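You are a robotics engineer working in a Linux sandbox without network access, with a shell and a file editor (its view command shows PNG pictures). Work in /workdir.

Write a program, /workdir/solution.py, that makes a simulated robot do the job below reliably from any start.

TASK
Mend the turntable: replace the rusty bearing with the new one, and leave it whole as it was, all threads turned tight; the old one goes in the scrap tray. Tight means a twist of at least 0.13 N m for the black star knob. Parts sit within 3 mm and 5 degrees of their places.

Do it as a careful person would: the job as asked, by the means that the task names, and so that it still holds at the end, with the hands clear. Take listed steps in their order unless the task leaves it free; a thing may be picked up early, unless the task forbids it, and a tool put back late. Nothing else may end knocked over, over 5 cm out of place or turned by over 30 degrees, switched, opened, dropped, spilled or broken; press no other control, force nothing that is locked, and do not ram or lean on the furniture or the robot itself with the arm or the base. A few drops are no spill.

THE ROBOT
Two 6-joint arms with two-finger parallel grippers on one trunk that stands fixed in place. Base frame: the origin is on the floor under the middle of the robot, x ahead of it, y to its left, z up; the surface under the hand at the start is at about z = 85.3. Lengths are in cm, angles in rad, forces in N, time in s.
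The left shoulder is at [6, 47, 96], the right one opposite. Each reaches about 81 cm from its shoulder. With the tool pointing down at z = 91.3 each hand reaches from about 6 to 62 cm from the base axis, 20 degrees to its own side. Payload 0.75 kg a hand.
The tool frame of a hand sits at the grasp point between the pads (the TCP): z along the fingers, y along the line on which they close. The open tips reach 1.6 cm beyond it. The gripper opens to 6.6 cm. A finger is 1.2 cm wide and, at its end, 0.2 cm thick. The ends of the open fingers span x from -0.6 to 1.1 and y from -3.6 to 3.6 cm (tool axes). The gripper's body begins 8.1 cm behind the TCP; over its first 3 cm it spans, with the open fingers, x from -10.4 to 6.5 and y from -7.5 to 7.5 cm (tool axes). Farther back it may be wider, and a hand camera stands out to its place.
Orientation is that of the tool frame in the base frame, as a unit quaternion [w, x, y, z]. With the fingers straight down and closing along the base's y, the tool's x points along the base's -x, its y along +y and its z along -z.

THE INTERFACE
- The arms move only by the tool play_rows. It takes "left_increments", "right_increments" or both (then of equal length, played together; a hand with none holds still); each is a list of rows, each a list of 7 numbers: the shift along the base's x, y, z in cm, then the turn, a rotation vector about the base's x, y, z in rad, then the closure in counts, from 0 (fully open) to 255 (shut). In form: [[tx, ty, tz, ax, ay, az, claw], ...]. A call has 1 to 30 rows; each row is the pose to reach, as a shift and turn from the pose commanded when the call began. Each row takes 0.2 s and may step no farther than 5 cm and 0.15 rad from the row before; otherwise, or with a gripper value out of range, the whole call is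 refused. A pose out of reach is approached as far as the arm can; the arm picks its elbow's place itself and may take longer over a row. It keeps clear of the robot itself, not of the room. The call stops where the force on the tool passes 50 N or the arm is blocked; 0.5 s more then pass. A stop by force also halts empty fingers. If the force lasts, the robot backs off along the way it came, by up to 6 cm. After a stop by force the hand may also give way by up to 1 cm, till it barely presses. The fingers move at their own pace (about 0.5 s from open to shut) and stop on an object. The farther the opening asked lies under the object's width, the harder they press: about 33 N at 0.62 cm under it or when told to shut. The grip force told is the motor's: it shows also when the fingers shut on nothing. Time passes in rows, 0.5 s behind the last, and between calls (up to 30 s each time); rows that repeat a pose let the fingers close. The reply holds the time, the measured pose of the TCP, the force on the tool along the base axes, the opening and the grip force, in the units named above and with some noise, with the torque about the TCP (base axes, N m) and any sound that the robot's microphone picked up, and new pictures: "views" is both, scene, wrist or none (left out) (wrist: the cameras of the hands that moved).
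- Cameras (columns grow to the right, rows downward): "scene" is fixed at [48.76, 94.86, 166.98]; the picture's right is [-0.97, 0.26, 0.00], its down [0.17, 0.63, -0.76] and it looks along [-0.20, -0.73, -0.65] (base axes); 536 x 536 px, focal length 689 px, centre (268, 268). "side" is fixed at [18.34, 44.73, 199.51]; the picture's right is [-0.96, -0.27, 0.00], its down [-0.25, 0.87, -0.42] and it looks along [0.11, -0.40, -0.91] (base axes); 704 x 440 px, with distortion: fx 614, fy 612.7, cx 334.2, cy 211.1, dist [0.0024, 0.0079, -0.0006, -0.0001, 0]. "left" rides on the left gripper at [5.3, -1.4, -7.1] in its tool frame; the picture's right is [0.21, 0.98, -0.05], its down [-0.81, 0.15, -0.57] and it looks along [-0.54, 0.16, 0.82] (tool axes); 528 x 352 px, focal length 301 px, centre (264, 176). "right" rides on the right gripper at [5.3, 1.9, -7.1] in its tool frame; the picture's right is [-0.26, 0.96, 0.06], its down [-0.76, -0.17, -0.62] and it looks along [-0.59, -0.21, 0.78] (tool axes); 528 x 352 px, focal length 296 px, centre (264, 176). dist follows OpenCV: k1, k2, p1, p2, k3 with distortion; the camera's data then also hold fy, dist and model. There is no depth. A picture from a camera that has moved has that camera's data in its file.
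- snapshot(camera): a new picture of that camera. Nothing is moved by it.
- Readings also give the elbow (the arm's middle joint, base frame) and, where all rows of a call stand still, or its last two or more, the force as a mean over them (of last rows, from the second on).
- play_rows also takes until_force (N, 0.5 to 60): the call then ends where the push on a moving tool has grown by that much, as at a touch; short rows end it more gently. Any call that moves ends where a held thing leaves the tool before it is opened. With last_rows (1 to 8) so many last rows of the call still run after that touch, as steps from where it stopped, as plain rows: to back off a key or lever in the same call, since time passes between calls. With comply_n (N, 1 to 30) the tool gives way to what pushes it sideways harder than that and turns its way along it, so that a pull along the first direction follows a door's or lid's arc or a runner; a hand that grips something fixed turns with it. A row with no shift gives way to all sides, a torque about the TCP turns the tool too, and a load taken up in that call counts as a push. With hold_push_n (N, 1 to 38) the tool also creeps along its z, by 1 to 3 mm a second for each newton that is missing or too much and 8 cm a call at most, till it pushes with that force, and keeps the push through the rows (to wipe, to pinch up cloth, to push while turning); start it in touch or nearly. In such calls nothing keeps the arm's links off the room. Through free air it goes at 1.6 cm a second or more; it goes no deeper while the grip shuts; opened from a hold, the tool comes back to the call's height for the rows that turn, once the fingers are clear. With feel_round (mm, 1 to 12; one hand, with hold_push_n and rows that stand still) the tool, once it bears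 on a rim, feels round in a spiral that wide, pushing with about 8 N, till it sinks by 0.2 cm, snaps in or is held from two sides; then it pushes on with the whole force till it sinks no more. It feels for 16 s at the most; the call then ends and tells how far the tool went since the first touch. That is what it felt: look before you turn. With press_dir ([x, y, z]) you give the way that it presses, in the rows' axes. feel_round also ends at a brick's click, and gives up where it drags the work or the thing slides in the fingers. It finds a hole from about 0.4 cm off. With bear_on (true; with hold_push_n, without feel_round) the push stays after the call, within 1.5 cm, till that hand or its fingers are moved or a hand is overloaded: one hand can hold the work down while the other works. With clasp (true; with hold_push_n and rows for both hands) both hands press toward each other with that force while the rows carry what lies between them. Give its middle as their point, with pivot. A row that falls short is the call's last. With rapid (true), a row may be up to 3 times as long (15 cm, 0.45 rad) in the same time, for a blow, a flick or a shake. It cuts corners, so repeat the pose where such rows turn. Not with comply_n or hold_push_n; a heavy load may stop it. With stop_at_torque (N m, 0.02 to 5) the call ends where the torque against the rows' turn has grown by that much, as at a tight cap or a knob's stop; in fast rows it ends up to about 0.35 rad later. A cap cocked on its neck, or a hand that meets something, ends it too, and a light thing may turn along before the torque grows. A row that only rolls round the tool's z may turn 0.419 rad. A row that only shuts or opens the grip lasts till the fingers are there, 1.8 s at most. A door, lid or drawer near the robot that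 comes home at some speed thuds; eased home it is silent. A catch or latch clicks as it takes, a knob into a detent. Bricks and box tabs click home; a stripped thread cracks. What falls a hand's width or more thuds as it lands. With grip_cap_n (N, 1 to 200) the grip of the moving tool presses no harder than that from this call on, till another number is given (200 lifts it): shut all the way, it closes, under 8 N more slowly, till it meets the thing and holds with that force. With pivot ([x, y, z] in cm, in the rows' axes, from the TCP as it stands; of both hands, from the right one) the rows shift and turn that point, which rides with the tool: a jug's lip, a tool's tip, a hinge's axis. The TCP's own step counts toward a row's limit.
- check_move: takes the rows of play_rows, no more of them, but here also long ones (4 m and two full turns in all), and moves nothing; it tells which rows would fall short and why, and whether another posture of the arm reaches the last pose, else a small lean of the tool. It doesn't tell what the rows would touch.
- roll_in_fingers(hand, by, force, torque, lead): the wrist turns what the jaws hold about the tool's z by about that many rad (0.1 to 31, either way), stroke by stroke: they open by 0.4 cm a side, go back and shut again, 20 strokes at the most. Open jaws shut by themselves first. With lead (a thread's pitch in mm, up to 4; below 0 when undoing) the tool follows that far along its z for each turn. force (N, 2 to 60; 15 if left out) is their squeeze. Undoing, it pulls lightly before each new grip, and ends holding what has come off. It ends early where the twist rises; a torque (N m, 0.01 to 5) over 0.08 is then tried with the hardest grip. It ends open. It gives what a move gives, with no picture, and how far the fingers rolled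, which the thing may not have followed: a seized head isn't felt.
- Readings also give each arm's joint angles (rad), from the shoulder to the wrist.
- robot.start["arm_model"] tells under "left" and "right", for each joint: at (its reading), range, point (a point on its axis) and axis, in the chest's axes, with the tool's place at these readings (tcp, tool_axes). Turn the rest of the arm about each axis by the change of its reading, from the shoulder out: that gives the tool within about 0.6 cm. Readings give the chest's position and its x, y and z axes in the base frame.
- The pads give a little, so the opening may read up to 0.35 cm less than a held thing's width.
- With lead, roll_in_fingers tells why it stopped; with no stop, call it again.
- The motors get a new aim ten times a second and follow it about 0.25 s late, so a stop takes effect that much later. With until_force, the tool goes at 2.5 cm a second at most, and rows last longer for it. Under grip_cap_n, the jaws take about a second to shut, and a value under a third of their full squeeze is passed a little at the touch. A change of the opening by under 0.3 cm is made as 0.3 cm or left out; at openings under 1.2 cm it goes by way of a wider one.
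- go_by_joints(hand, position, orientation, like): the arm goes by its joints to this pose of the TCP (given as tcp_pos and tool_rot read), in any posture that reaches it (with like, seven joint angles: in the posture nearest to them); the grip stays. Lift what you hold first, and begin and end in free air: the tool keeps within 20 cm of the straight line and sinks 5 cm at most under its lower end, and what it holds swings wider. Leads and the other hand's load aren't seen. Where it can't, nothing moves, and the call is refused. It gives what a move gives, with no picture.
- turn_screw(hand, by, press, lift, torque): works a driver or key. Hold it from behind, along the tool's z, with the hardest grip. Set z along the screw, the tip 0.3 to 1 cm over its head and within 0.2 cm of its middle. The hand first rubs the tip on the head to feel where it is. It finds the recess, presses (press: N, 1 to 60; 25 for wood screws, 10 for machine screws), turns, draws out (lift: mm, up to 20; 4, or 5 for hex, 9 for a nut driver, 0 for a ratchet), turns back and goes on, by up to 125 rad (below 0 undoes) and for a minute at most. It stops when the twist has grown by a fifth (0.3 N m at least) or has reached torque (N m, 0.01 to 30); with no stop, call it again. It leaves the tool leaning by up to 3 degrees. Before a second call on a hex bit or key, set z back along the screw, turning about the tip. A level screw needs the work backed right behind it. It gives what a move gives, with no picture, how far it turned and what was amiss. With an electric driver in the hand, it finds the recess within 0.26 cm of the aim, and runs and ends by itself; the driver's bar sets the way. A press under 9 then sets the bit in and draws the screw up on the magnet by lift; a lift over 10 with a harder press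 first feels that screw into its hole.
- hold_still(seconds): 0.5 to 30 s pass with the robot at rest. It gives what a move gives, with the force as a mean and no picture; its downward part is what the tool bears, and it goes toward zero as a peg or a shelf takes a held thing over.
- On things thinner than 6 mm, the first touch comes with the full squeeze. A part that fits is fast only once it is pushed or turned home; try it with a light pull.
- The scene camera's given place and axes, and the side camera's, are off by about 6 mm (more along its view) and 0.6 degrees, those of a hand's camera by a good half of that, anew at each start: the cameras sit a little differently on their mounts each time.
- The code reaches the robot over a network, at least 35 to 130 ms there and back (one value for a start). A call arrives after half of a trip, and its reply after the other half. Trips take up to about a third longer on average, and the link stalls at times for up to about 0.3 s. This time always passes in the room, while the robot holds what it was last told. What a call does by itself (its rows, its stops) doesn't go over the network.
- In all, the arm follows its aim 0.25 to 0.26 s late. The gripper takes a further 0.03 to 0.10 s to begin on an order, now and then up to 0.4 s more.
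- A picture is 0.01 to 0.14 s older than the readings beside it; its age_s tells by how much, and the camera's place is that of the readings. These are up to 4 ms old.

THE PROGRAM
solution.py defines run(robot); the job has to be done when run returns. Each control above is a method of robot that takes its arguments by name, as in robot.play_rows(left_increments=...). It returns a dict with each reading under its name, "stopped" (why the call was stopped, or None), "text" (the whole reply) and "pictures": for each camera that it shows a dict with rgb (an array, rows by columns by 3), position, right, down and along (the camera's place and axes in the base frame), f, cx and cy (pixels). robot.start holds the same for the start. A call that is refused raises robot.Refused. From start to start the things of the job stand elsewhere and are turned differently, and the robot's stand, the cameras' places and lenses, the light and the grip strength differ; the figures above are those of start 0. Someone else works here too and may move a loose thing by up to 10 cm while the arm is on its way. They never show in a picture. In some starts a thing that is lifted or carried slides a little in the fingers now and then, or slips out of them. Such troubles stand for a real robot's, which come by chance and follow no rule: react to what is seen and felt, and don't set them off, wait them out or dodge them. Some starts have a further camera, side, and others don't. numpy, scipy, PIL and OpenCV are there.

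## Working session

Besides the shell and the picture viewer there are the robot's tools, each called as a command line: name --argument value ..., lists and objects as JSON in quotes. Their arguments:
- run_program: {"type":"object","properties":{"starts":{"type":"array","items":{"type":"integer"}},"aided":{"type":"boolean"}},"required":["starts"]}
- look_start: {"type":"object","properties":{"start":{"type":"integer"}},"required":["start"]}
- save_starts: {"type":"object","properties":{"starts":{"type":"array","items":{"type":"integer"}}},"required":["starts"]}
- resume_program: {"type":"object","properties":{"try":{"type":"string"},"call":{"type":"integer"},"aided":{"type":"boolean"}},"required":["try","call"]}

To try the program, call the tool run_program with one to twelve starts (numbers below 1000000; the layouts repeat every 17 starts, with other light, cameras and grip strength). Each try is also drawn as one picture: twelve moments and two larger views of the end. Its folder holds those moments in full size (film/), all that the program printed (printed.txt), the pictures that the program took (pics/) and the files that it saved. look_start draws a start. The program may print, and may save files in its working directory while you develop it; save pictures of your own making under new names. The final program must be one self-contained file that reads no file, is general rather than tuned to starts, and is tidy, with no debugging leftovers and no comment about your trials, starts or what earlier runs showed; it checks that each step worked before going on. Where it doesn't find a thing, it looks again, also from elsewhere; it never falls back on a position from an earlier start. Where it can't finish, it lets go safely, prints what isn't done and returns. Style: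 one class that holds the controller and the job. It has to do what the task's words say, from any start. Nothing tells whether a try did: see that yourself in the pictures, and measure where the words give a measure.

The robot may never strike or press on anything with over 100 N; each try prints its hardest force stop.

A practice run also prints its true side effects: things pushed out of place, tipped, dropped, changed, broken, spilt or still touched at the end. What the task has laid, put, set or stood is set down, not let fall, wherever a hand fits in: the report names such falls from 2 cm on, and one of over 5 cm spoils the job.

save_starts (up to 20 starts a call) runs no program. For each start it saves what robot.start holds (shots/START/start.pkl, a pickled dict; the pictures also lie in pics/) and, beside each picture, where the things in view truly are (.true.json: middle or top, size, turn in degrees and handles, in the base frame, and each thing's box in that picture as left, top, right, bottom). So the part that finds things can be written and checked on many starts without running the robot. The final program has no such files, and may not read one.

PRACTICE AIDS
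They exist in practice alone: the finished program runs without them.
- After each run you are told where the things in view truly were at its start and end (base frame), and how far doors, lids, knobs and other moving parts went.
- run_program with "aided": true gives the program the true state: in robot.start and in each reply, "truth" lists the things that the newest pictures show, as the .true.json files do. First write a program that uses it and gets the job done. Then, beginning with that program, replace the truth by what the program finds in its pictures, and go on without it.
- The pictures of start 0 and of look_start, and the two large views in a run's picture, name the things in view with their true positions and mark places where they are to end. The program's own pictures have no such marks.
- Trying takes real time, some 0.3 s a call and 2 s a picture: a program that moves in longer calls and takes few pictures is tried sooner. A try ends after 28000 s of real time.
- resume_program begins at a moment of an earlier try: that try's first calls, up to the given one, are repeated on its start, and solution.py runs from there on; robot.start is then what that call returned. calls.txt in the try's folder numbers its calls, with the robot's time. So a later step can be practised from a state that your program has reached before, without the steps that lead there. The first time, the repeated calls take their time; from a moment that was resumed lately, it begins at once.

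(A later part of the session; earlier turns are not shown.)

```bash
cd /workdir && ls && cat build.py && wc -l src/*.py dev/*.py && cat src/a_head.py src/b_shapes.py src/c_geom.py
```

```text
build.py
cams.py
dev
grid.py
mont.py
pics
runs
shots
solution.py
src
start0
tabl.py
v
zoom.py
import glob,sys
s=''.join(open(f).read() for f in sorted(glob.glob('/workdir/src/*.py')))
for f in sys.argv[1:]: s+='\n\n'+open(f).read()
open('/workdir/solution.py','w').write(s);compile(s,'solution.py','exec');print(len(s.splitlines()),'lines')
   35 src/a_head.py
   36 src/b_shapes.py
  287 src/c_geom.py
  221 src/e_class.py
   77 src/g_move.py
    3 src/z_run.py
   15 dev/a1.py
   13 dev/a2.py
    7 dev/a3.py
   44 dev/ba.py
   23 dev/base.py
   43 dev/dbg.py
   13 dev/f1.py
   49 dev/f2.py
   91 dev/geo.py
   32 dev/kfit.py
   37 dev/kin.py
   49 dev/vis.py
   37 dev/x1.py
 1112 total
"""Mend the turntable: swap its rusty bearing for the new one and put it together again.

The left hand takes the parts off the spindle and puts them back while the right hand's
camera watches from the side. One Kalman filter holds the places of all parts together with
the errors of the arms and cameras; it is fed with the edges that the pictures show.
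Lengths are in cm, angles in rad.
"""
from types import SimpleNamespace as Record

import cv2
import numpy as np
from numpy.linalg import inv, norm
from scipy.spatial import ConvexHull
from scipy.spatial.transform import Rotation

HANDS = ("left", "right")
JOINTS = [0, 1, 3, 4, 5, 6]            # the readings that belong to moving joints
UP = np.array([0.0, 0.0, 1.0])
BENCH_HEIGHT = 85.3                    # rough; measured in the pictures
OPEN_WIDTH = 6.6
TIP = np.array([0.32, 0.0, 1.55])      # between the fingers' ends, in the tool frame
WRIST = np.array([0.0, 0.0, -20.0])

# A finger in the tool frame, y counted from its pad: its outline as the hand camera sees it,
# and its cross sections (z, half width, inner y, outer y).
FINGER_EDGES = [((1.42, 1.56, -1.53), (0.80, 0.215, 1.55), 20),
                ((0.72, -0.014, 1.55), (-0.08, -0.014, 1.55), 12),
                ((-0.16, -0.014, 1.55), (-1.635, 0.395, -2.53), 20)]
FINGER_SECTIONS = [(1.55, 0.48, 0.0, 0.22), (-3.5, 2.3, 0.5, 2.6), (-8.1, 2.9, 0.9, 3.6)]

# A joint rests off its aim by sag and friction, in rad per cm of the load's lever.
SAG = np.array([0, 0.34, 0.26, 0, 0.2, 0]) * 1e-3
FRICTION = np.array([0, 0.22, 0.19, 0, 0, 0]) * 1e-3
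IDLE_FRICTION = np.array([1.2, 0, 0, 1.5, 1.5, 1.5]) * 1e-3

# The parts are bodies of revolution with one common scale, which is measured; z counts from
# a part's foot. solids: (z0, z1, r0, r1); sides: the solids whose flanks show as edges;
# rims: (r, z, kind); seat: the foot's height on the turntable; grip: where the fingers end.
EDGE, TOP, FOOT, LINE = range(4)       # TOP and FOOT rims count only as part of the outline
BEARING = dict(solids=[(0, 1.6, 2.6, 2.6)], sides=[], seat=3.0, grip=0.4, width=5.2,
               rims=[(2.6, 0, FOOT), (2.6, 1.6, EDGE)])
SHAPES = {
    "base": Record(
        solids=[(0, 0.97, 7.5, 7.5), (0.97, 1.54, 7.4, 2.98), (1.54, 2.8, 2.98, 2.98),
                (2.8, 3.0, 2.98, 2.78), (3.0, 13.4, 0.5, 0.5)], sides=[0, 2],
        rims=[(7.5, -0.04, FOOT), (7.49, 0.97, TOP), (2.98, 1.54, EDGE)]),
    "rusty bearing": Record(**BEARING),
    "new bearing": Record(**BEARING),
    "copper ring": Record(
        solids=[(0, 1.4, 2.19, 2.19)], sides=[0], seat=4.6, grip=0.45, width=4.4,
        rims=[(2.19, 0, FOOT), (2.19, 1.4, TOP)]),
    "disc": Record(
        solids=[(0, 0.78, 6.495, 6.495), (0.78, 2.6, 1.985, 1.985)], sides=[0, 1],
        seat=6.0, grip=1.35, width=4.0,
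        rims=[(6.495, 0, EDGE), (6.44, 0.78, TOP), (1.985, 2.6, TOP),
              (3.5, 0.78, LINE), (4.5, 0.78, LINE), (5.5, 0.78, LINE)]),
    "cone": Record(
        solids=[(0.03, 0.96, 2.28, 2.28), (0.96, 2.2, 2.28, 1.36)], sides=[0, 1],
        seat=8.6, grip=0.38, width=4.6,
        rims=[(2.28, 0.03, FOOT), (2.28, 0.96, EDGE), (1.36, 2.2, TOP)]),
    "collar": Record(
        solids=[(0.03, 1.37, 1.285, 1.285)], sides=[0], seat=10.8, grip=0.45, width=2.6,
        rims=[(1.285, 0.03, FOOT), (1.285, 1.37, TOP)]),
    "knob": Record(
        solids=[(0, 1.3, 1.0, 1.0), (1.3, 2.7, 1.55, 1.55)], sides=[0],
        seat=12.3, grip=1.6, width=3.3, rims=[(1.0, 0, FOOT)]),
}
STAR = Record(z=(1.3, 2.7), radius=1.775, waves=(0.225, 0.0), lobes=6)    # the knob's head
STACK = ["rusty bearing", "copper ring", "disc", "cone", "collar", "knob"]


# ---------------------------------------------------------------- geometry

def turn(vector):
    """The rotation matrix of a rotation vector."""
    return cv2.Rodrigues(np.array(vector, float))[0]


def turn_vector(matrix):
    return Rotation.from_matrix(matrix).as_rotvec()


def pose(place=(0, 0, 0), rotation=np.eye(3)):
    result = np.eye(4)
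    result[:3, :3], result[:3, 3] = rotation, place
    return result


def carry(frame, points):
    """Points given in a frame, in the coordinates of its parent."""
    return np.asarray(points, float) @ frame[:3, :3].T + frame[:3, 3]


def shifted(frame, shift):
    return pose(frame[:3, 3] + shift, frame[:3, :3])


def swung(frame, point, vector):
    """The frame turned about a point by a rotation vector."""
    return pose(point, turn(vector)) @ pose(-point) @ frame


def difference(target, origin):
    """The shift and the rotation vector that lead from one pose to another."""
    return np.r_[target[:3, 3] - origin[:3, 3], turn_vector(target[:3, :3] @ origin[:3, :3].T)]


def unit(vectors):
    return vectors / (norm(vectors, axis=-1, keepdims=True) + 1e-12)


def heading(vector):
    return np.arctan2(vector[1], vector[0])


def level(angle):
    """Level unit vectors with the given headings."""
    return np.stack([np.cos(angle), np.sin(angle), np.zeros_like(angle)], -1)


def wrapped(angle, period=2 * np.pi):
    return (angle + period / 2) % period - period / 2


def tilt(frame):
    return np.arccos(np.clip(frame[2, 2], -1, 1))


def tool_pose(tip, bearing, lean):
    """The tool with its finger ends at tip, pointing down and leaning toward a bearing."""
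    rotation = turn(UP * bearing) @ turn([0, np.pi - lean, 0])
    return pose(tip - rotation @ TIP, rotation)


def forward(arm, angles):
    """The tool's pose at these joint angles, and each joint's twist (as columns)."""
    link, axes, points = np.eye(4), [], []
    for axis, point, angle in zip(arm.axes, arm.points, angles - arm.home):
        axes.append(link[:3, :3] @ axis)
        points.append(carry(link, point))
        rotation = turn(axis * angle)
        link = link @ pose(point - rotation @ point, rotation)
    return link @ arm.tool, np.hstack([np.cross(points, axes), axes]).T


def jacobian(tool, twists):
    return np.vstack([twists[:3] + np.cross(twists[3:].T, tool[:3, 3]).T, twists[3:]])


def inverse(arm, target, angles):
    """The joint angles near the given ones that bring the tool to the target."""
    weights = np.array([1, 1, 1, 20, 20, 20.0])
    for _ in range(40):
        tool, twists = forward(arm, angles)
        miss = difference(target, tool) * weights
        if norm(miss) < 1e-3:
            break
        slope = jacobian(tool, twists) * weights[:, None]
        step = np.linalg.solve(slope.T @ slope + 0.05 * np.eye(6), slope.T @ miss)
        angles = angles + step * min(1, 0.3 / np.abs(step).max())
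    return angles


def joint_lag(arm, angles):
    """How far each joint's aim has to lead it: against gravity, and against friction."""
    lever = jacobian(*forward(arm, angles))[2]
    return SAG * lever, FRICTION * np.abs(lever) + IDLE_FRICTION


def box_corners(xs, ys, zs):
    return np.array([[x, y, z] for x in xs for y in ys for z in zs], float)


def hand_hulls(width):
    """Convex pieces of a hand in its tool frame; the two fingers come first."""
    finger = np.vstack([box_corners((TIP[0] - half, TIP[0] + half), (inner, outer), [z])
                        for z, half, inner, outer in FINGER_SECTIONS]) + [0, width / 2, 0]
    return [finger, finger * [1, -1, 1], box_corners((-4, 4.5), (-7.5, 7.5), (-8, -13)),
            box_corners((-11, 6.5), (-3, 3), (-8, -14)), box_corners((-4, 4), (-4, 4), (-12, -24))]


def star_radius(angle):
    return STAR.radius + sum(size * np.cos(STAR.lobes * (order + 1) * angle)
                             for order, size in enumerate(STAR.waves))


def shape_edges(name, eye):
    """Points, tangents and is-a-line flags on a part's edges as seen from eye (its frame)."""
    shape, points, tangents, lines = SHAPES[name], [], [], []

    def add(point, tangent, keep, line=False):
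        points.append(point[keep])
        tangents.append(tangent[keep])
        lines.append(np.full(keep.sum(), line))

    def add_rim(rim, kind):
        tangent = unit(np.roll(rim, -1, 0) - np.roll(rim, 1, 0))
        flank_seen = (np.cross(tangent, UP) * (eye - rim)).sum(1) > 0
        face_seen = (eye[2] > rim[0, 2]) == (kind == TOP)
        add(rim, tangent, (flank_seen != face_seen) | (kind in (EDGE, LINE)), kind == LINE)

    for radius, z, kind in shape.rims:
        angles = np.linspace(0, 2 * np.pi, int(24 + 12 * radius), endpoint=False)
        add_rim(radius * level(angles) + z * UP, kind)
    if name == "knob":
        angles = np.linspace(0, 2 * np.pi, 96, endpoint=False)
        for z, kind in zip(STAR.z, (FOOT, TOP)):
            add_rim(star_radius(angles)[:, None] * level(angles) + z * UP, kind)
    for z0, z1, r0, r1 in (shape.solids[index] for index in shape.sides):
        slope = (r1 - r0) / (z1 - z0)
        grazing = (r0 + slope * (eye[2] - z0)) / (norm(eye[:2]) + 1e-9)
        rise = np.linspace(0.2, z1 - z0 - 0.2, int(3 + 3 * (z1 - z0)))[:, None]
        for side in (-1, 1) if abs(grazing) < 1 else ():
            outward = level(heading(eye) + side * np.arccos(grazing))
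            along = np.tile(slope * outward + UP, (len(rise), 1))
            add(r0 * outward + z0 * UP + rise * along, along, np.ones(len(rise), bool))
    return np.vstack(points), np.vstack(tangents), np.concatenate(lines)


def behind_shape(name, points, eye, skin=0.03):
    """Which points a part, shrunk by skin, hides from eye (all in the part's frame)."""
    rays = eye - points
    rise = np.where(np.abs(rays[:, 2]) < 1e-6, 1e-6, rays[:, 2])
    hidden = np.zeros(len(points), bool)

    def stretch(z0, z1):
        ends = (np.array([[z0 + skin / 3], [z1 - skin / 3]]) - points[:, 2]) / rise
        return np.maximum(ends.min(0), 0), np.minimum(ends.max(0), 1)

    flat_ray, flat_point = rays[:, :2], points[:, :2]
    for z0, z1, r0, r1 in SHAPES[name].solids:
        near, far = stretch(z0, z1)
        slope = (r1 - r0) / (z1 - z0)
        radius, growth = r0 - skin + slope * (points[:, 2] - z0), slope * rise
        a = (flat_ray ** 2).sum(1) - growth ** 2
        b = (flat_ray * flat_point).sum(1) - radius * growth
        c = (flat_point ** 2).sum(1) - radius ** 2
        middle = np.clip(-b / np.where(np.abs(a) < 1e-9, 1e-9, a), near, far)
        least = np.min([(a * t + 2 * b) * t + c for t in (near, middle, far)], 0)
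        hidden |= (far > near) & (least < 0)
    if name == "knob":
        near, far = stretch(*STAR.z)
        length = norm(flat_ray, axis=1) + 1e-9
        middle = -(flat_ray * flat_point).sum(1) / length ** 2
        near, far = np.maximum(near, middle - 2 / length), np.minimum(far, middle + 2 / length)
        for share in np.linspace(0, 1, 12):
            spot = flat_point + (near + share * (far - near))[:, None] * flat_ray
            hidden |= (far > near) & (norm(spot, axis=1) < star_radius(heading(spot.T)) - skin)
    return hidden


def behind_hull(corners, points, eye, margin):
    """Which points the convex hull of the corners, grown by a margin, hides from eye."""
    planes = ConvexHull(corners).equations
    height = points @ planes[:, :3].T + planes[:, 3] - margin
    climb = (eye - points) @ planes[:, :3].T + 1e-12
    crossing = -height / climb
    enters = np.where(climb < 0, crossing, 0).max(1)
    leaves = np.where(climb > 0, crossing, 1).min(1)
    return np.maximum(enters, 0) < np.minimum(leaves, 1)


# ---------------------------------------------------------------- pictures

def camera_pose(picture):
    axes = np.array([picture["right"], picture["down"], picture["along"]], float).T
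    return pose(picture["position"], Rotation.from_matrix(axes).as_matrix())


def make_view(camera, picture):
    """A picture with its lens data and a copy in which dark tones are spread out."""
    rgb = np.asarray(picture["rgb"], np.uint8)
    tones = cv2.GaussianBlur(16 * np.sqrt(rgb.astype(np.float32) + 8), (0, 0), 0.7)
    return Record(camera=camera, rgb=rgb, tones=tones, pose=camera_pose(picture), grain={},
                  focal=np.array([picture["f"], picture.get("fy", picture["f"])]),
                  centre=np.array([picture["cx"], picture["cy"]]) - 0.5,
                  distortion=picture.get("dist"))


def project(view, points):
    local = (points - view.pose[:3, 3]) @ view.pose[:3, :3]
    flat = local[..., :2] / np.maximum(local[..., 2:], 0.01)
    if view.distortion is not None:
        k1, k2, p1, p2, k3 = view.distortion
        x, y = np.moveaxis(np.clip(flat, -1, 1), -1, 0)
        square = x * x + y * y
        radial = square * (k1 + square * (k2 + square * k3))
        flat = flat + np.stack([x * radial + 2 * p1 * x * y + p2 * (square + 2 * x * x),
                                y * radial + 2 * p2 * x * y + p1 * (square + 2 * y * y)], -1)
    return flat * view.focal + view.centre


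def in_picture(view, pixels, border=4):
    rows, columns = view.rgb.shape[:2]
    return ((pixels >= border) & (pixels < [columns - border, rows - border])).all(-1)


def sample(image, pixels):
    """The image's values at a 2-D array of pixel positions; zero outside."""
    return cv2.remap(image, np.clip(pixels, -9, 9999).astype(np.float32), None, cv2.INTER_LINEAR)


def edge_match(view, pixels, normals, blur):
    """How well the picture's edges run like the model's, for rows of trial positions (-1..1)."""
    if blur not in view.grain:
        smooth = cv2.GaussianBlur(view.tones, (0, 0), min(blur, 1.2))
        dx, dy = cv2.Sobel(smooth, -1, 1, 0) / 8, cv2.Sobel(smooth, -1, 0, 1) / 8
        xx, xy, yy = (dx * dx).sum(2), (dx * dy).sum(2), (dy * dy).sum(2)
        grain = np.dstack([xx - yy, 2 * xy]) / (xx + yy + 25)[..., None]
        view.grain[blur] = cv2.GaussianBlur(grain, (0, 0), blur)
    doubled = np.c_[normals[:, 0] ** 2 - normals[:, 1] ** 2, 2 * normals[:, 0] * normals[:, 1]]
    return np.einsum("tpk,pk->tp", sample(view.grain[blur], pixels), doubled.astype(np.float32))


def find_edges(view, outline, reach):
    """Offsets and strengths of the three best edges along each outline point's normal."""
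    steps = np.arange(-reach - 2, reach + 2.01, 0.5)
    rays = outline.pixels[:, None] + steps[:, None] * outline.normals[:, None]
    sideways = (outline.normals[:, ::-1] * [-1, 1])[:, None]
    tones = sum(sample(view.tones, rays + side * sideways) for side in (-1.2, 0, 1.2)) / 3
    change = tones[:, 4:-2] - tones[:, 2:-4]
    shade = change.mean(2)
    strength = np.sqrt(shade ** 2 + 1.5 * ((change - shade[..., None]) ** 2).sum(2))
    light = tones.mean(2)
    before, middle, after = light[:, :-6], light[:, 3:-3], light[:, 6:]
    strength = np.where(outline.lines[:, None], (before + after) / 2 - middle, strength)
    valid = (np.minimum(before, after) > middle) | ~outline.lines[:, None]
    valid &= in_picture(view, rays[:, 3:-3])
    low, peak, high = strength[:, :-2], strength[:, 1:-1], strength[:, 2:]
    offsets = steps[4:-4] + 0.25 * (high - low) / np.maximum(2 * peak - low - high, 1e-6)
    peak = peak * ((peak >= low) & (peak > high) & valid[:, 1:-1])
    best = np.argsort(-peak, 1)[:, :3]
    peak, offsets = np.take_along_axis(peak, best, 1), np.take_along_axis(offsets, best, 1)
    peak = peak * ((peak > 2) & (peak > 0.35 * peak[:, :1]))
    return np.where(peak > 0, offsets, 99), peak


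def align_roughly(view, outline, spread, random):
    """The likely state, in units of its uncertainty, that lays the outline on the picture.

    spread holds each point's pixel motion per unit; the search is an annealed random one.
    """
    some = np.linspace(0, len(spread) - 1, min(len(spread), 200)).astype(int)
    motion = spread[some].reshape(2 * len(some), -1)
    _, sizes, modes = np.linalg.svd(motion / np.sqrt(len(some)), full_matrices=False)
    modes, sizes = modes[sizes > 0.7], sizes[sizes > 0.7]
    if not len(sizes) or sizes[0] < 1.5:
        return np.zeros(spread.shape[2])
    trials = random.normal(0, 1.5, (int(np.clip(600 * sizes[0], 2000, 15000)), len(sizes)))
    for blur, keep in ((3.0, 200), (3.0, 100), (1.5, 50), (1.5, 20), (1.0, 1)):
        pixels = outline.pixels[some] + (trials @ (modes @ motion.T)).reshape(len(trials), -1, 2)
        score = edge_match(view, pixels, outline.normals[some], blur).mean(1)
        best = trials[np.argsort(0.002 * (trials ** 2).sum(1) - score)[:keep]]
        trials = np.repeat(best, 4000 // keep, 0)
        trials += random.normal(size=trials.shape) * np.minimum(0.7, 0.7 * blur / sizes)
    return best[0] @ modes
```

```bash
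cd /workdir && cat src/e_class.py src/g_move.py src/z_run.py dev/dbg.py dev/x1.py
```

```text
class TurntableRepair:
    """The controller for both arms, what it knows of the bench, and the job."""

    def __init__(self, robot):
        self.robot = robot
        self.random = np.random.default_rng(0)
        self.state, self.covariance = np.ones(1), np.full((1, 1), 0.06 ** 2)
        self.frames, self.arms = {}, {}
        self.known = []                 # the parts whose places are known
        self.add_frame("bench", None, pose(UP * BENCH_HEIGHT), [0, 0, 1.0, 0, 0, 0])
        for hand in HANDS:
            self.add_arm(hand, robot.start)
        self.read(robot.start)
        for arm in self.arms.values():
            arm.aim = arm.angles + joint_lag(arm, arm.angles)[0]
        for camera, picture in robot.start["pictures"].items():
            if camera in HANDS:
                mount = inv(self.where(camera)) @ camera_pose(picture)
                self.add_frame(camera + " camera", camera, mount, [0.32] * 3 + [0.005] * 3)
            else:
                self.add_frame(camera + " camera", None, camera_pose(picture),
                               [0.7] * 3 + [0.01] * 3)
        self.fixed_cameras = [name for name in robot.start["pictures"] if name not in HANDS]
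        for name in SHAPES:
            self.add_frame(name, "bench", pose(), [0] * 6)

    def add_arm(self, hand, start):
        model = start["arm_model"][hand]
        axes = Rotation.from_matrix(np.transpose(start["chest axes"])).as_matrix()
        chest = pose(start["chest position"], axes)
        tool_axes = Rotation.from_matrix(np.transpose(model["tool_axes"])).as_matrix()
        self.arms[hand] = Record(
            home=np.array(model["at"])[JOINTS], limits=np.array(model["range"])[JOINTS],
            points=carry(chest, model["point"])[JOINTS],
            axes=unit(np.array(model["axis"])[JOINTS] @ axes.T),
            tool=chest @ pose(model["tcp"], tool_axes), claw=0,
            errors=self.add_unknowns([0.02, 0.012, 0.012, 0.045, 0.025, 0.035]))
        self.add_frame(hand + " root", None, pose(), [0.3, 0.3, 0.15, 0, 0, 0])
        self.add_frame(hand, hand + " root", pose(), [0] * 6)

    # ------------------------------------------------------------ the filter

    @property
    def scale(self):
        return self.state[0]

    def add_unknowns(self, deviations):
        slots = np.arange(len(deviations)) + len(self.state)
        self.state = np.pad(self.state, (0, len(slots)))
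        self.covariance = np.pad(self.covariance, (0, len(slots)))
        self.covariance[slots, slots] = np.square(deviations)
        return slots

    def add_frame(self, name, parent, local, deviations):
        self.frames[name] = Record(parent=parent, local=local, slots=self.add_unknowns(deviations))

    def put_frame(self, name, parent, local, deviations):
        """Give a frame a new parent and pose, and forget what was measured of it."""
        frame = self.frames[name]
        frame.parent, frame.local = parent, local
        self.state[frame.slots] = 0
        self.covariance[frame.slots] = self.covariance[:, frame.slots] = 0
        self.doubt(name, deviations)

    def hand_frame_to(self, name, parent, deviations):
        """Let a frame ride on another one from now on, from where it is."""
        local = inv(self.where(parent)) @ self.where(name)
        if parent == "base":
            local[:3, 3] /= self.scale
        self.put_frame(name, parent, local, deviations)

    def doubt(self, name, deviations):
        slots = self.frames[name].slots
        self.covariance[slots, slots] += np.square(deviations)

    def locate(self, name):
        """A frame's pose in the base frame, and its twist per unit of each unknown."""
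        frame = self.frames[name]
        parent, twists = (self.locate(frame.parent) if frame.parent
                          else (pose(), np.zeros((6, len(self.state)))))
        if name in HANDS:
            arm = self.arms[name]
            tool, twists[:, arm.errors] = forward(arm, arm.angles + self.state[arm.errors])
            parent = parent @ tool
        axes, change = parent[:3, :3], self.state[frame.slots]
        offset = frame.local[:3, 3]
        if frame.parent == "base":
            twists[:3, 0] += axes @ offset
            offset = offset * self.scale
        result = parent @ pose(offset + change[:3], turn(change[3:]) @ frame.local[:3, :3])
        twists[:3, frame.slots[:3]] = axes
        twists[:, frame.slots[3:]] = np.vstack([np.cross(result[:3, 3], axes.T).T, axes])
        return result, twists

    def where(self, name):
        return self.locate(name)[0]

    def place(self, name):
        return self.where(name)[:3, 3]

    def tip(self, hand):
        return carry(self.where(hand), TIP)

    # ------------------------------------------------------------ seeing

    def robot_hulls(self, camera):
        """The convex pieces of the robot that may stand in a camera's way."""
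        hulls = []
        for hand, arm in self.arms.items():
            tool, pieces = self.where(hand), hand_hulls(arm.width)
            hulls += [carry(tool, piece) for piece in (pieces[:2] if hand == camera else pieces)]
            if hand != camera:
                block = box_corners(*[(-3.5, 3.5)] * 3)
                hulls += [np.vstack([block + arm.elbow, block + end])
                          for end in (arm.points[1], carry(tool, WRIST))]
        return hulls

    def body(self, name):
        """The map from a part's drawing to the base frame."""
        return self.where(name) @ np.diag([self.scale] * 3 + [1])

    def behind_parts(self, view, points, names):
        hidden = np.zeros(len(points), bool)
        for name in names:
            inward = inv(self.body(name))
            hidden |= behind_shape(name, carry(inward, points), carry(inward, view.pose[:3, 3]))
        return hidden

    def edges_of(self, view, name):
        """Edge points, tangents and line flags of a part or of a hand's fingers."""
        if name in HANDS:
            frame, points, tangents = self.where(name), [], []
            for mirror in ([1, 1, 1], [1, -1, 1]):
                for start, end, count in FINGER_EDGES:
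                    line = np.linspace(start, end, count + 2) + [0, self.arms[name].width / 2, 0]
                    points.append((line * mirror)[1:-1])
                    tangents.append(np.diff(line * mirror, axis=0)[1:])
            points, tangents = np.vstack(points), np.vstack(tangents)
            lines = np.zeros(len(points), bool)
        else:
            frame = self.body(name)
            points, tangents, lines = shape_edges(name, carry(inv(frame), view.pose[:3, 3]))
        return carry(frame, points), tangents @ frame[:3, :3].T, lines

    def outline(self, view, names, alone=False):
        """The edges of the named things that a view should show; alone: as if nothing hid them."""
        edges = [self.edges_of(view, name) for name in names]
        owners = np.repeat(np.arange(len(names)), [len(lines) for _, _, lines in edges])
        points, tangents, lines = (np.concatenate(column) for column in zip(*edges))
        pixels = project(view, points)
        seen = in_picture(view, pixels) | alone
        if names[0] not in HANDS:
            seen &= ~self.behind_parts(view, points, names if alone else self.known)
            for hull in [] if alone else self.robot_hulls(view.camera):
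                seen &= ~behind_hull(hull, points, view.pose[:3, 3], 0.15)
        along = unit(project(view, points + 0.01 * tangents) - pixels)
        return Record(points=points[seen], pixels=pixels[seen], lines=lines[seen],
                      normals=along[seen, ::-1] * [-1, 1], owners=owners[seen])

    def pixel_motion(self, view, names, outline):
        """How each outline point moves in the picture per unit of each unknown."""
        points = outline.points
        slope = np.stack([project(view, points + step) - outline.pixels
                          for step in 1e-3 * np.eye(3)], -1) / 1e-3
        per_twist = np.concatenate([slope, np.cross(points[:, None], slope)], -1)
        camera_twists = self.locate(view.camera + " camera")[1]
        motion = np.zeros((len(points), 2, len(self.state)))
        for index, name in enumerate(names):
            own = outline.owners == index
            frame, twists = self.locate(name)
            motion[own] = per_twist[own] @ (twists - camera_twists)
            if name not in HANDS:
                growth = (points[own] - frame[:3, 3]) / self.scale
                motion[own, :, 0] += (slope[own] * growth[:, None]).sum(-1)
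        return motion

    def fit(self, view, names, least=0.45):
        """Update the filter with the named things' edges if enough of them are found.

        Returns the share of edges found: 0 if too few were, None if the things are out of view.
        """
        values, vectors = np.linalg.eigh(self.covariance)
        root = (vectors * np.sqrt(np.abs(values)))[:, values > 1e-12]
        prior, change, share = self.state, np.zeros(root.shape[1]), None
        for reach in (None, 5, 3, 2, 2):
            view.pose = self.where(view.camera + " camera")
            outline = self.outline(view, names)
            if len(outline.points) < 12:
                share = None
                break
            spread = self.pixel_motion(view, names, outline) @ root
            if reach is None:
                change = align_roughly(view, outline, spread, self.random)
            else:
                slope = (spread * outline.normals[..., None]).sum(1)
                offsets, strengths = find_edges(view, outline, reach)
                offsets = offsets + (slope @ change)[:, None]
                for softness in reach / np.array([1.5, 2, 2.5, 3]):
                    misses = offsets - (slope @ change)[:, None]
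                    nearest = np.arange(len(misses)), np.abs(misses).argmin(1)
                    weights = 0.5 * np.minimum(strengths[nearest] / 12, 1)
                    weights /= (1 + (misses[nearest] / softness) ** 2) ** 2
                    information = np.eye(len(change)) + slope.T @ (slope * weights[:, None])
                    change = np.linalg.solve(information, slope.T @ (weights * offsets[nearest]))
                distance = norm(outline.points - view.pose[:3, 3], axis=1)
                close = np.abs(misses[nearest]) < 0.7 + 0.02 * view.focal[0] / distance
                share = np.mean(close & (strengths[nearest] > 3))
            self.state = prior + root @ change
        if share is not None and share >= least:
            self.covariance = root @ np.linalg.solve(information, root.T)
        else:
            self.state, share = prior, share and 0
        view.pose = self.where(view.camera + " camera")
        return share

    def look(self, camera):
        """A new picture, with the camera where the filter has it."""
        view = make_view(camera, self.robot.snapshot(camera=camera)["pictures"][camera])
        view.pose = self.where(camera + " camera")
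        return view

    # ------------------------------------------------------------ moving

    def read(self, reply):
        for hand, arm in self.arms.items():
            rotation = Rotation.from_quat(np.roll(reply[hand + "_tool_rot"], -1)).as_matrix()
            angles = np.array(reply[hand + "_joint angles"], float)[JOINTS]
            by_joints = forward(arm, angles)[0][:3, :3]
            rotation = turn(turn_vector(by_joints @ rotation.T) / 2) @ rotation
            arm.angles = inverse(arm, pose(reply[hand + "_tcp_pos"], rotation), angles)
            arm.width, arm.elbow = reply[hand + "_width"], np.array(reply[hand + "_elbow"])
            arm.twist = reply[hand + "_moment"][2]

    def play(self, hand, aims, **options):
        """Send the joints through these aims, a row each. Returns why it stopped, if it did."""
        arm = self.arms[hand]
        for first in range(0, len(aims), 30):
            batch, before = aims[first:first + 30], arm.angles
            origin = forward(arm, arm.aim)[0]
            rows = [difference(forward(arm, aim)[0], origin).tolist() + [arm.claw] for aim in batch]
            reply = self.robot.play_rows(**{hand + "_increments": rows}, **options)
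            self.read(reply)
            arm.aim = batch[-1]
            drift = 0.0005 + 0.002 * min(norm(arm.angles - before), 1)
            self.covariance[arm.errors, arm.errors] += (drift * np.array([.4, .4, .4, 1, 1, 1])) ** 2
            self.put_frame(hand, hand + " root", pose(), [0.02] * 3 + [0.001] * 3)
            if reply["stopped"]:
                arm.aim = arm.angles + joint_lag(arm, arm.angles)[0]
                return reply["stopped"]
        return None

    def joints_for(self, hand, target, near):
        """The joint readings at which the tool truly has the target pose."""
        arm = self.arms[hand]
        errors = self.state[arm.errors]
        return inverse(arm, inv(self.where(hand + " root")) @ target, near + errors) - errors

    def move(self, hand, *targets, step=2.5, touching=False):
        """Go through the poses in straight lines, leading each joint by its sag and friction.

        In free air, what the joints are then still off by corrects the estimate of their aim.
        """
        arm = self.arms[hand]
        origin, angles, aims = self.where(hand), arm.angles, []
        sag, friction = joint_lag(arm, angles)
        lead = np.clip((arm.aim - angles - sag) / friction, -1, 1)
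        for target in targets:
            way = difference(target, origin)
            count = int(max(norm(way[:3]) / step, norm(way[3:]) / 0.09)) + 1
            for part in np.outer(np.arange(1, count + 1) / count, way):
                between = pose(origin[:3, 3] + part[:3], turn(part[3:]) @ origin[:3, :3])
                previous, angles = angles, self.joints_for(hand, between, angles)
                sag, friction = joint_lag(arm, angles)
                lead = np.clip(lead + (angles - previous) / 0.001, -1, 1)
                aims.append(angles + sag + friction * lead)
            origin = target
        stopped = self.play(hand, aims + aims[-1:])
        if not (touching or stopped):
            arm.aim = arm.angles + sag + np.clip(arm.aim - arm.angles - sag, -friction, friction)
        return stopped

    def settle(self, hand, target, sideways=0.06, upright=0.15):
        """Move in free air, and correct until the finger ends are this near to the target's."""
        for _ in range(6):
            miss = carry(target, TIP) - self.tip(hand)
            twisted = norm(difference(target, self.where(hand))[3:])
            if norm(miss[:2]) < sideways and abs(miss[2]) < upright and twisted < 0.03:
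                break
            self.move(hand, target)

    def set_fingers(self, hand, width):
        arm = self.arms[hand]
        arm.claw = int(np.clip(255 * (1 - width / OPEN_WIDTH), 0, 255))
        self.play(hand, [arm.aim] * 3)

    def bearing_from(self, hand, point):
        return heading(point - self.arms[hand].points[1])


def run(robot):
    TurntableRepair(robot).run()
import pickle as _pk, os as _os, traceback as _tb
np.set_printoptions(precision=2,suppress=True,linewidth=200)
_TN={'base':'turntable base','rusty bearing':'rusty bearing','new bearing':'new bearing','copper ring':'copper earth ring','disc':'aluminium turntable disc','cone':'centring cone','collar':'brass collar','knob':'black star knob','tray':'scrap tray'}
_LOGF=open('dbg.txt','w')
def log(*a): print(*[round(float(x),3) if isinstance(x,(float,np.floating)) else x for x in a],file=_LOGF,flush=True)
class _Rob:
    def __init__(s,r,n=0): s._r=r;s.start=r.start;s.Refused=r.Refused;s.n=n;s.T={};s.last=r.start;s.note(r.start);s.calls=[]
    def note(s,o):
        t=o.get('truth')
        if t:
            for x in (t['things'] if isinstance(t,dict) else t): s.T[x['name']]=dict(x,n=s.n)
    def __getattr__(s,name):
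        def f(**k):
            o=getattr(s._r,name)(**k);s.n+=1;s.note(o)
            if 'clock' in o: s.last=o
            s.calls.append((s.n,name,k,{a:b for a,b in o.items() if a!='pictures'}))
            ex=[l for l in o['text'].splitlines() if not l.startswith(('left_','right_','chest','clock','taken','left joints','right joints'))]
            if o.get('stopped') or ex: log('  !!',s.n,name,o.get('stopped'),ex)
            return o
        return f
class Dbg(TurntableRepair):
    def __init__(s,robot):
        super().__init__(_Rob(robot));_os.makedirs('o',exist_ok=True);s.nfit=0;s.fits=[]
    def tr(s,name):
        t=s.robot.T.get(_TN[name])
        return t and Record(p=np.r_[t['centre'][:2],t['foot_top_z'][0]],c=np.array(t['centre']),yaw=t['yaw'],tilt=t['tilt'],age=s.robot.n-t['n'])
    def save(s,tag):
        _pk.dump((s.robot.n,{k:v for k,v in s.__dict__.items() if k not in('robot','fits')}),open('ck_%d.pkl'%s.robot.n,'wb'));log('== CK',s.robot.n,tag,'t',s.robot.last['clock'])
    @classmethod
    def load(c,robot,f):
        s=c.__new__(c);n,d=_pk.load(open(f,'rb'));s.__dict__.update(d);s.robot=_Rob(robot,n);_os.makedirs('o',exist_ok=True);s.fits=[];return s
    def fit(s,view,names,*a,**k):
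        b=s.place(names[-1]).copy();pre=_pk.dumps({k:v for k,v in s.__dict__.items() if k in('state','covariance','frames','arms','known')})
        r=super().fit(view,names,*a,**k);s.nfit+=1;n=names[-1];t=n in _TN and s.tr(n)
        log(' fit',s.nfit,'@%d'%s.robot.n,view.camera,'+'.join(x[:6] for x in names) if len(names)<3 else 'stack',r,s.place(n),'d',s.place(n)-b,'tilt %.1f'%np.degrees(tilt(s.where(n))),*(['T',t.p,t.tilt,'age %d'%t.age] if t else []))
        im=cv2.resize(view.rgb[...,::-1],None,fx=2,fy=2,interpolation=cv2.INTER_CUBIC)
        for u in s.outline(view,names).pixels: cv2.circle(im,tuple(np.round((u*2+.5)*8).astype(int).tolist()),9,(0,255,0) if r else (0,0,255),-1,cv2.LINE_AA,3)
        cv2.imwrite('o/%03d.jpg'%s.nfit,im)
        post=_pk.dumps({k:v for k,v in s.__dict__.items() if k in('state','frames','arms','known')})
        s.fits.append((s.nfit,names,r,pre,post,{k:v for k,v in view.__dict__.items() if k in('camera','rgb','pose','focal','centre','distortion')}))
        return r
    def finish(s):
        _pk.dump(s.robot.calls,open('calls.pkl','wb'));_pk.dump(s.fits,open('fits.pkl','wb'))
def run(robot):
    s=Dbg(robot)
    try: job(s)
    except Exception: print(_tb.format_exc())
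    s.finish()
def job(s):
    st=s.robot.start
    s.put_frame('base','bench',pose(s.tr('base').p*[1,1,0]+[.7,-.5,0]),[1.5,1.5,0,0,0,0])
    for n in STACK: s.put_frame(n,'base',pose(UP*SHAPES[n].seat),[.01,.01,0,0,0,0])
    s.known=['base']+STACK;R=s.known[:-1]
    for c in s.fixed_cameras: s.fit(make_view(c,st['pictures'][c]),R)
    for h in HANDS: s.fit(make_view(h,st['pictures'][h]),[h])
    for h,V in (('left',[(17,25,0,0)]),('right',[(22,20,.3,0),(16,13,.7,0)]),('left',[(11,19,0,-.7),(12,12,.5,0),(7,20,0.1,0)])):
        for b,z,l,a in V:
            k=s.place('base');az=s.bearing_from(h,k)+a
            s.move(h,tool_pose(k-level(az)*b+UP*z,az,l));v=s.look(h);s.fit(v,[h]);s.fit(v,R)
            log(s.place('base'),s.tr('base').p,s.scale,np.degrees(s.state[s.arms[h].errors]))
    best=[]
    for a in np.arange(0,60,5):
        s.put_frame('knob','base',pose(UP*12.4,turn(UP*np.radians(a))),[.02,.02,.15,0,0,.1]);o=s.outline(v,['knob'])
        best.append((edge_match(v,o.pixels[None],o.normals,1.5).mean(),a))
    s.put_frame('knob','base',pose(UP*12.4,turn(UP*np.radians(max(best)[1]))),[.02,.02,.15,0,0,.1]);s.fit(v,['knob'],.2)
    s.save('cal');h='left';az=s.bearing_from(h,s.place('base'))
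    for i in range(24):
        K=s.where('knob');yaw=heading(K[:3,0]);log('yaw',np.degrees(yaw)%60,s.tr('knob').yaw%60)
        a0=az-1.0+wrapped(yaw-(az-1.0),np.pi/3);g=K[:3,3]+UP*1.6*s.scale;T=tool_pose(g,a0,.25)
        if i==0: s.move(h,shifted(T,UP*3))
        s.move(h,T);n=s.robot.n;s.settle(h,T,.1);log('settle',s.robot.n-n,s.tip(h)-g)
        s.doubt('knob',[.01,.01,.06,0,0,.1]);s.fit(s.look(h),['knob'],.2)
        if i%3==0: v=s.look('right');s.fit(v,R);s.fit(v,['knob'],.2)
        s.set_fingers(h,0);log('grip',s.arms[h].width,s.robot.last['left_grasp_force'],s.tip(h)-g,s.tr('knob'))
        d=az+1.0-a0
        s.move(h,swung(T,g,UP*d),touching=True);log('turned',np.degrees(d),s.arms[h].width,s.arms[h].twist,s.tip(h)-g,s.tr('knob'),s.tr('base'))
        s.save('stroke')
        if s.tr('knob').p[2]>s.tr('base').p[2]+13.3*s.scale: break
        s.put_frame('knob','base',pose((inv(s.where('base'))@s.where('knob'))[:3,3]/s.scale+UP*.06,turn(UP*(a0+d))),[.02,.02,.1,0,0,.05])
        s.set_fingers(h,5.6)
```

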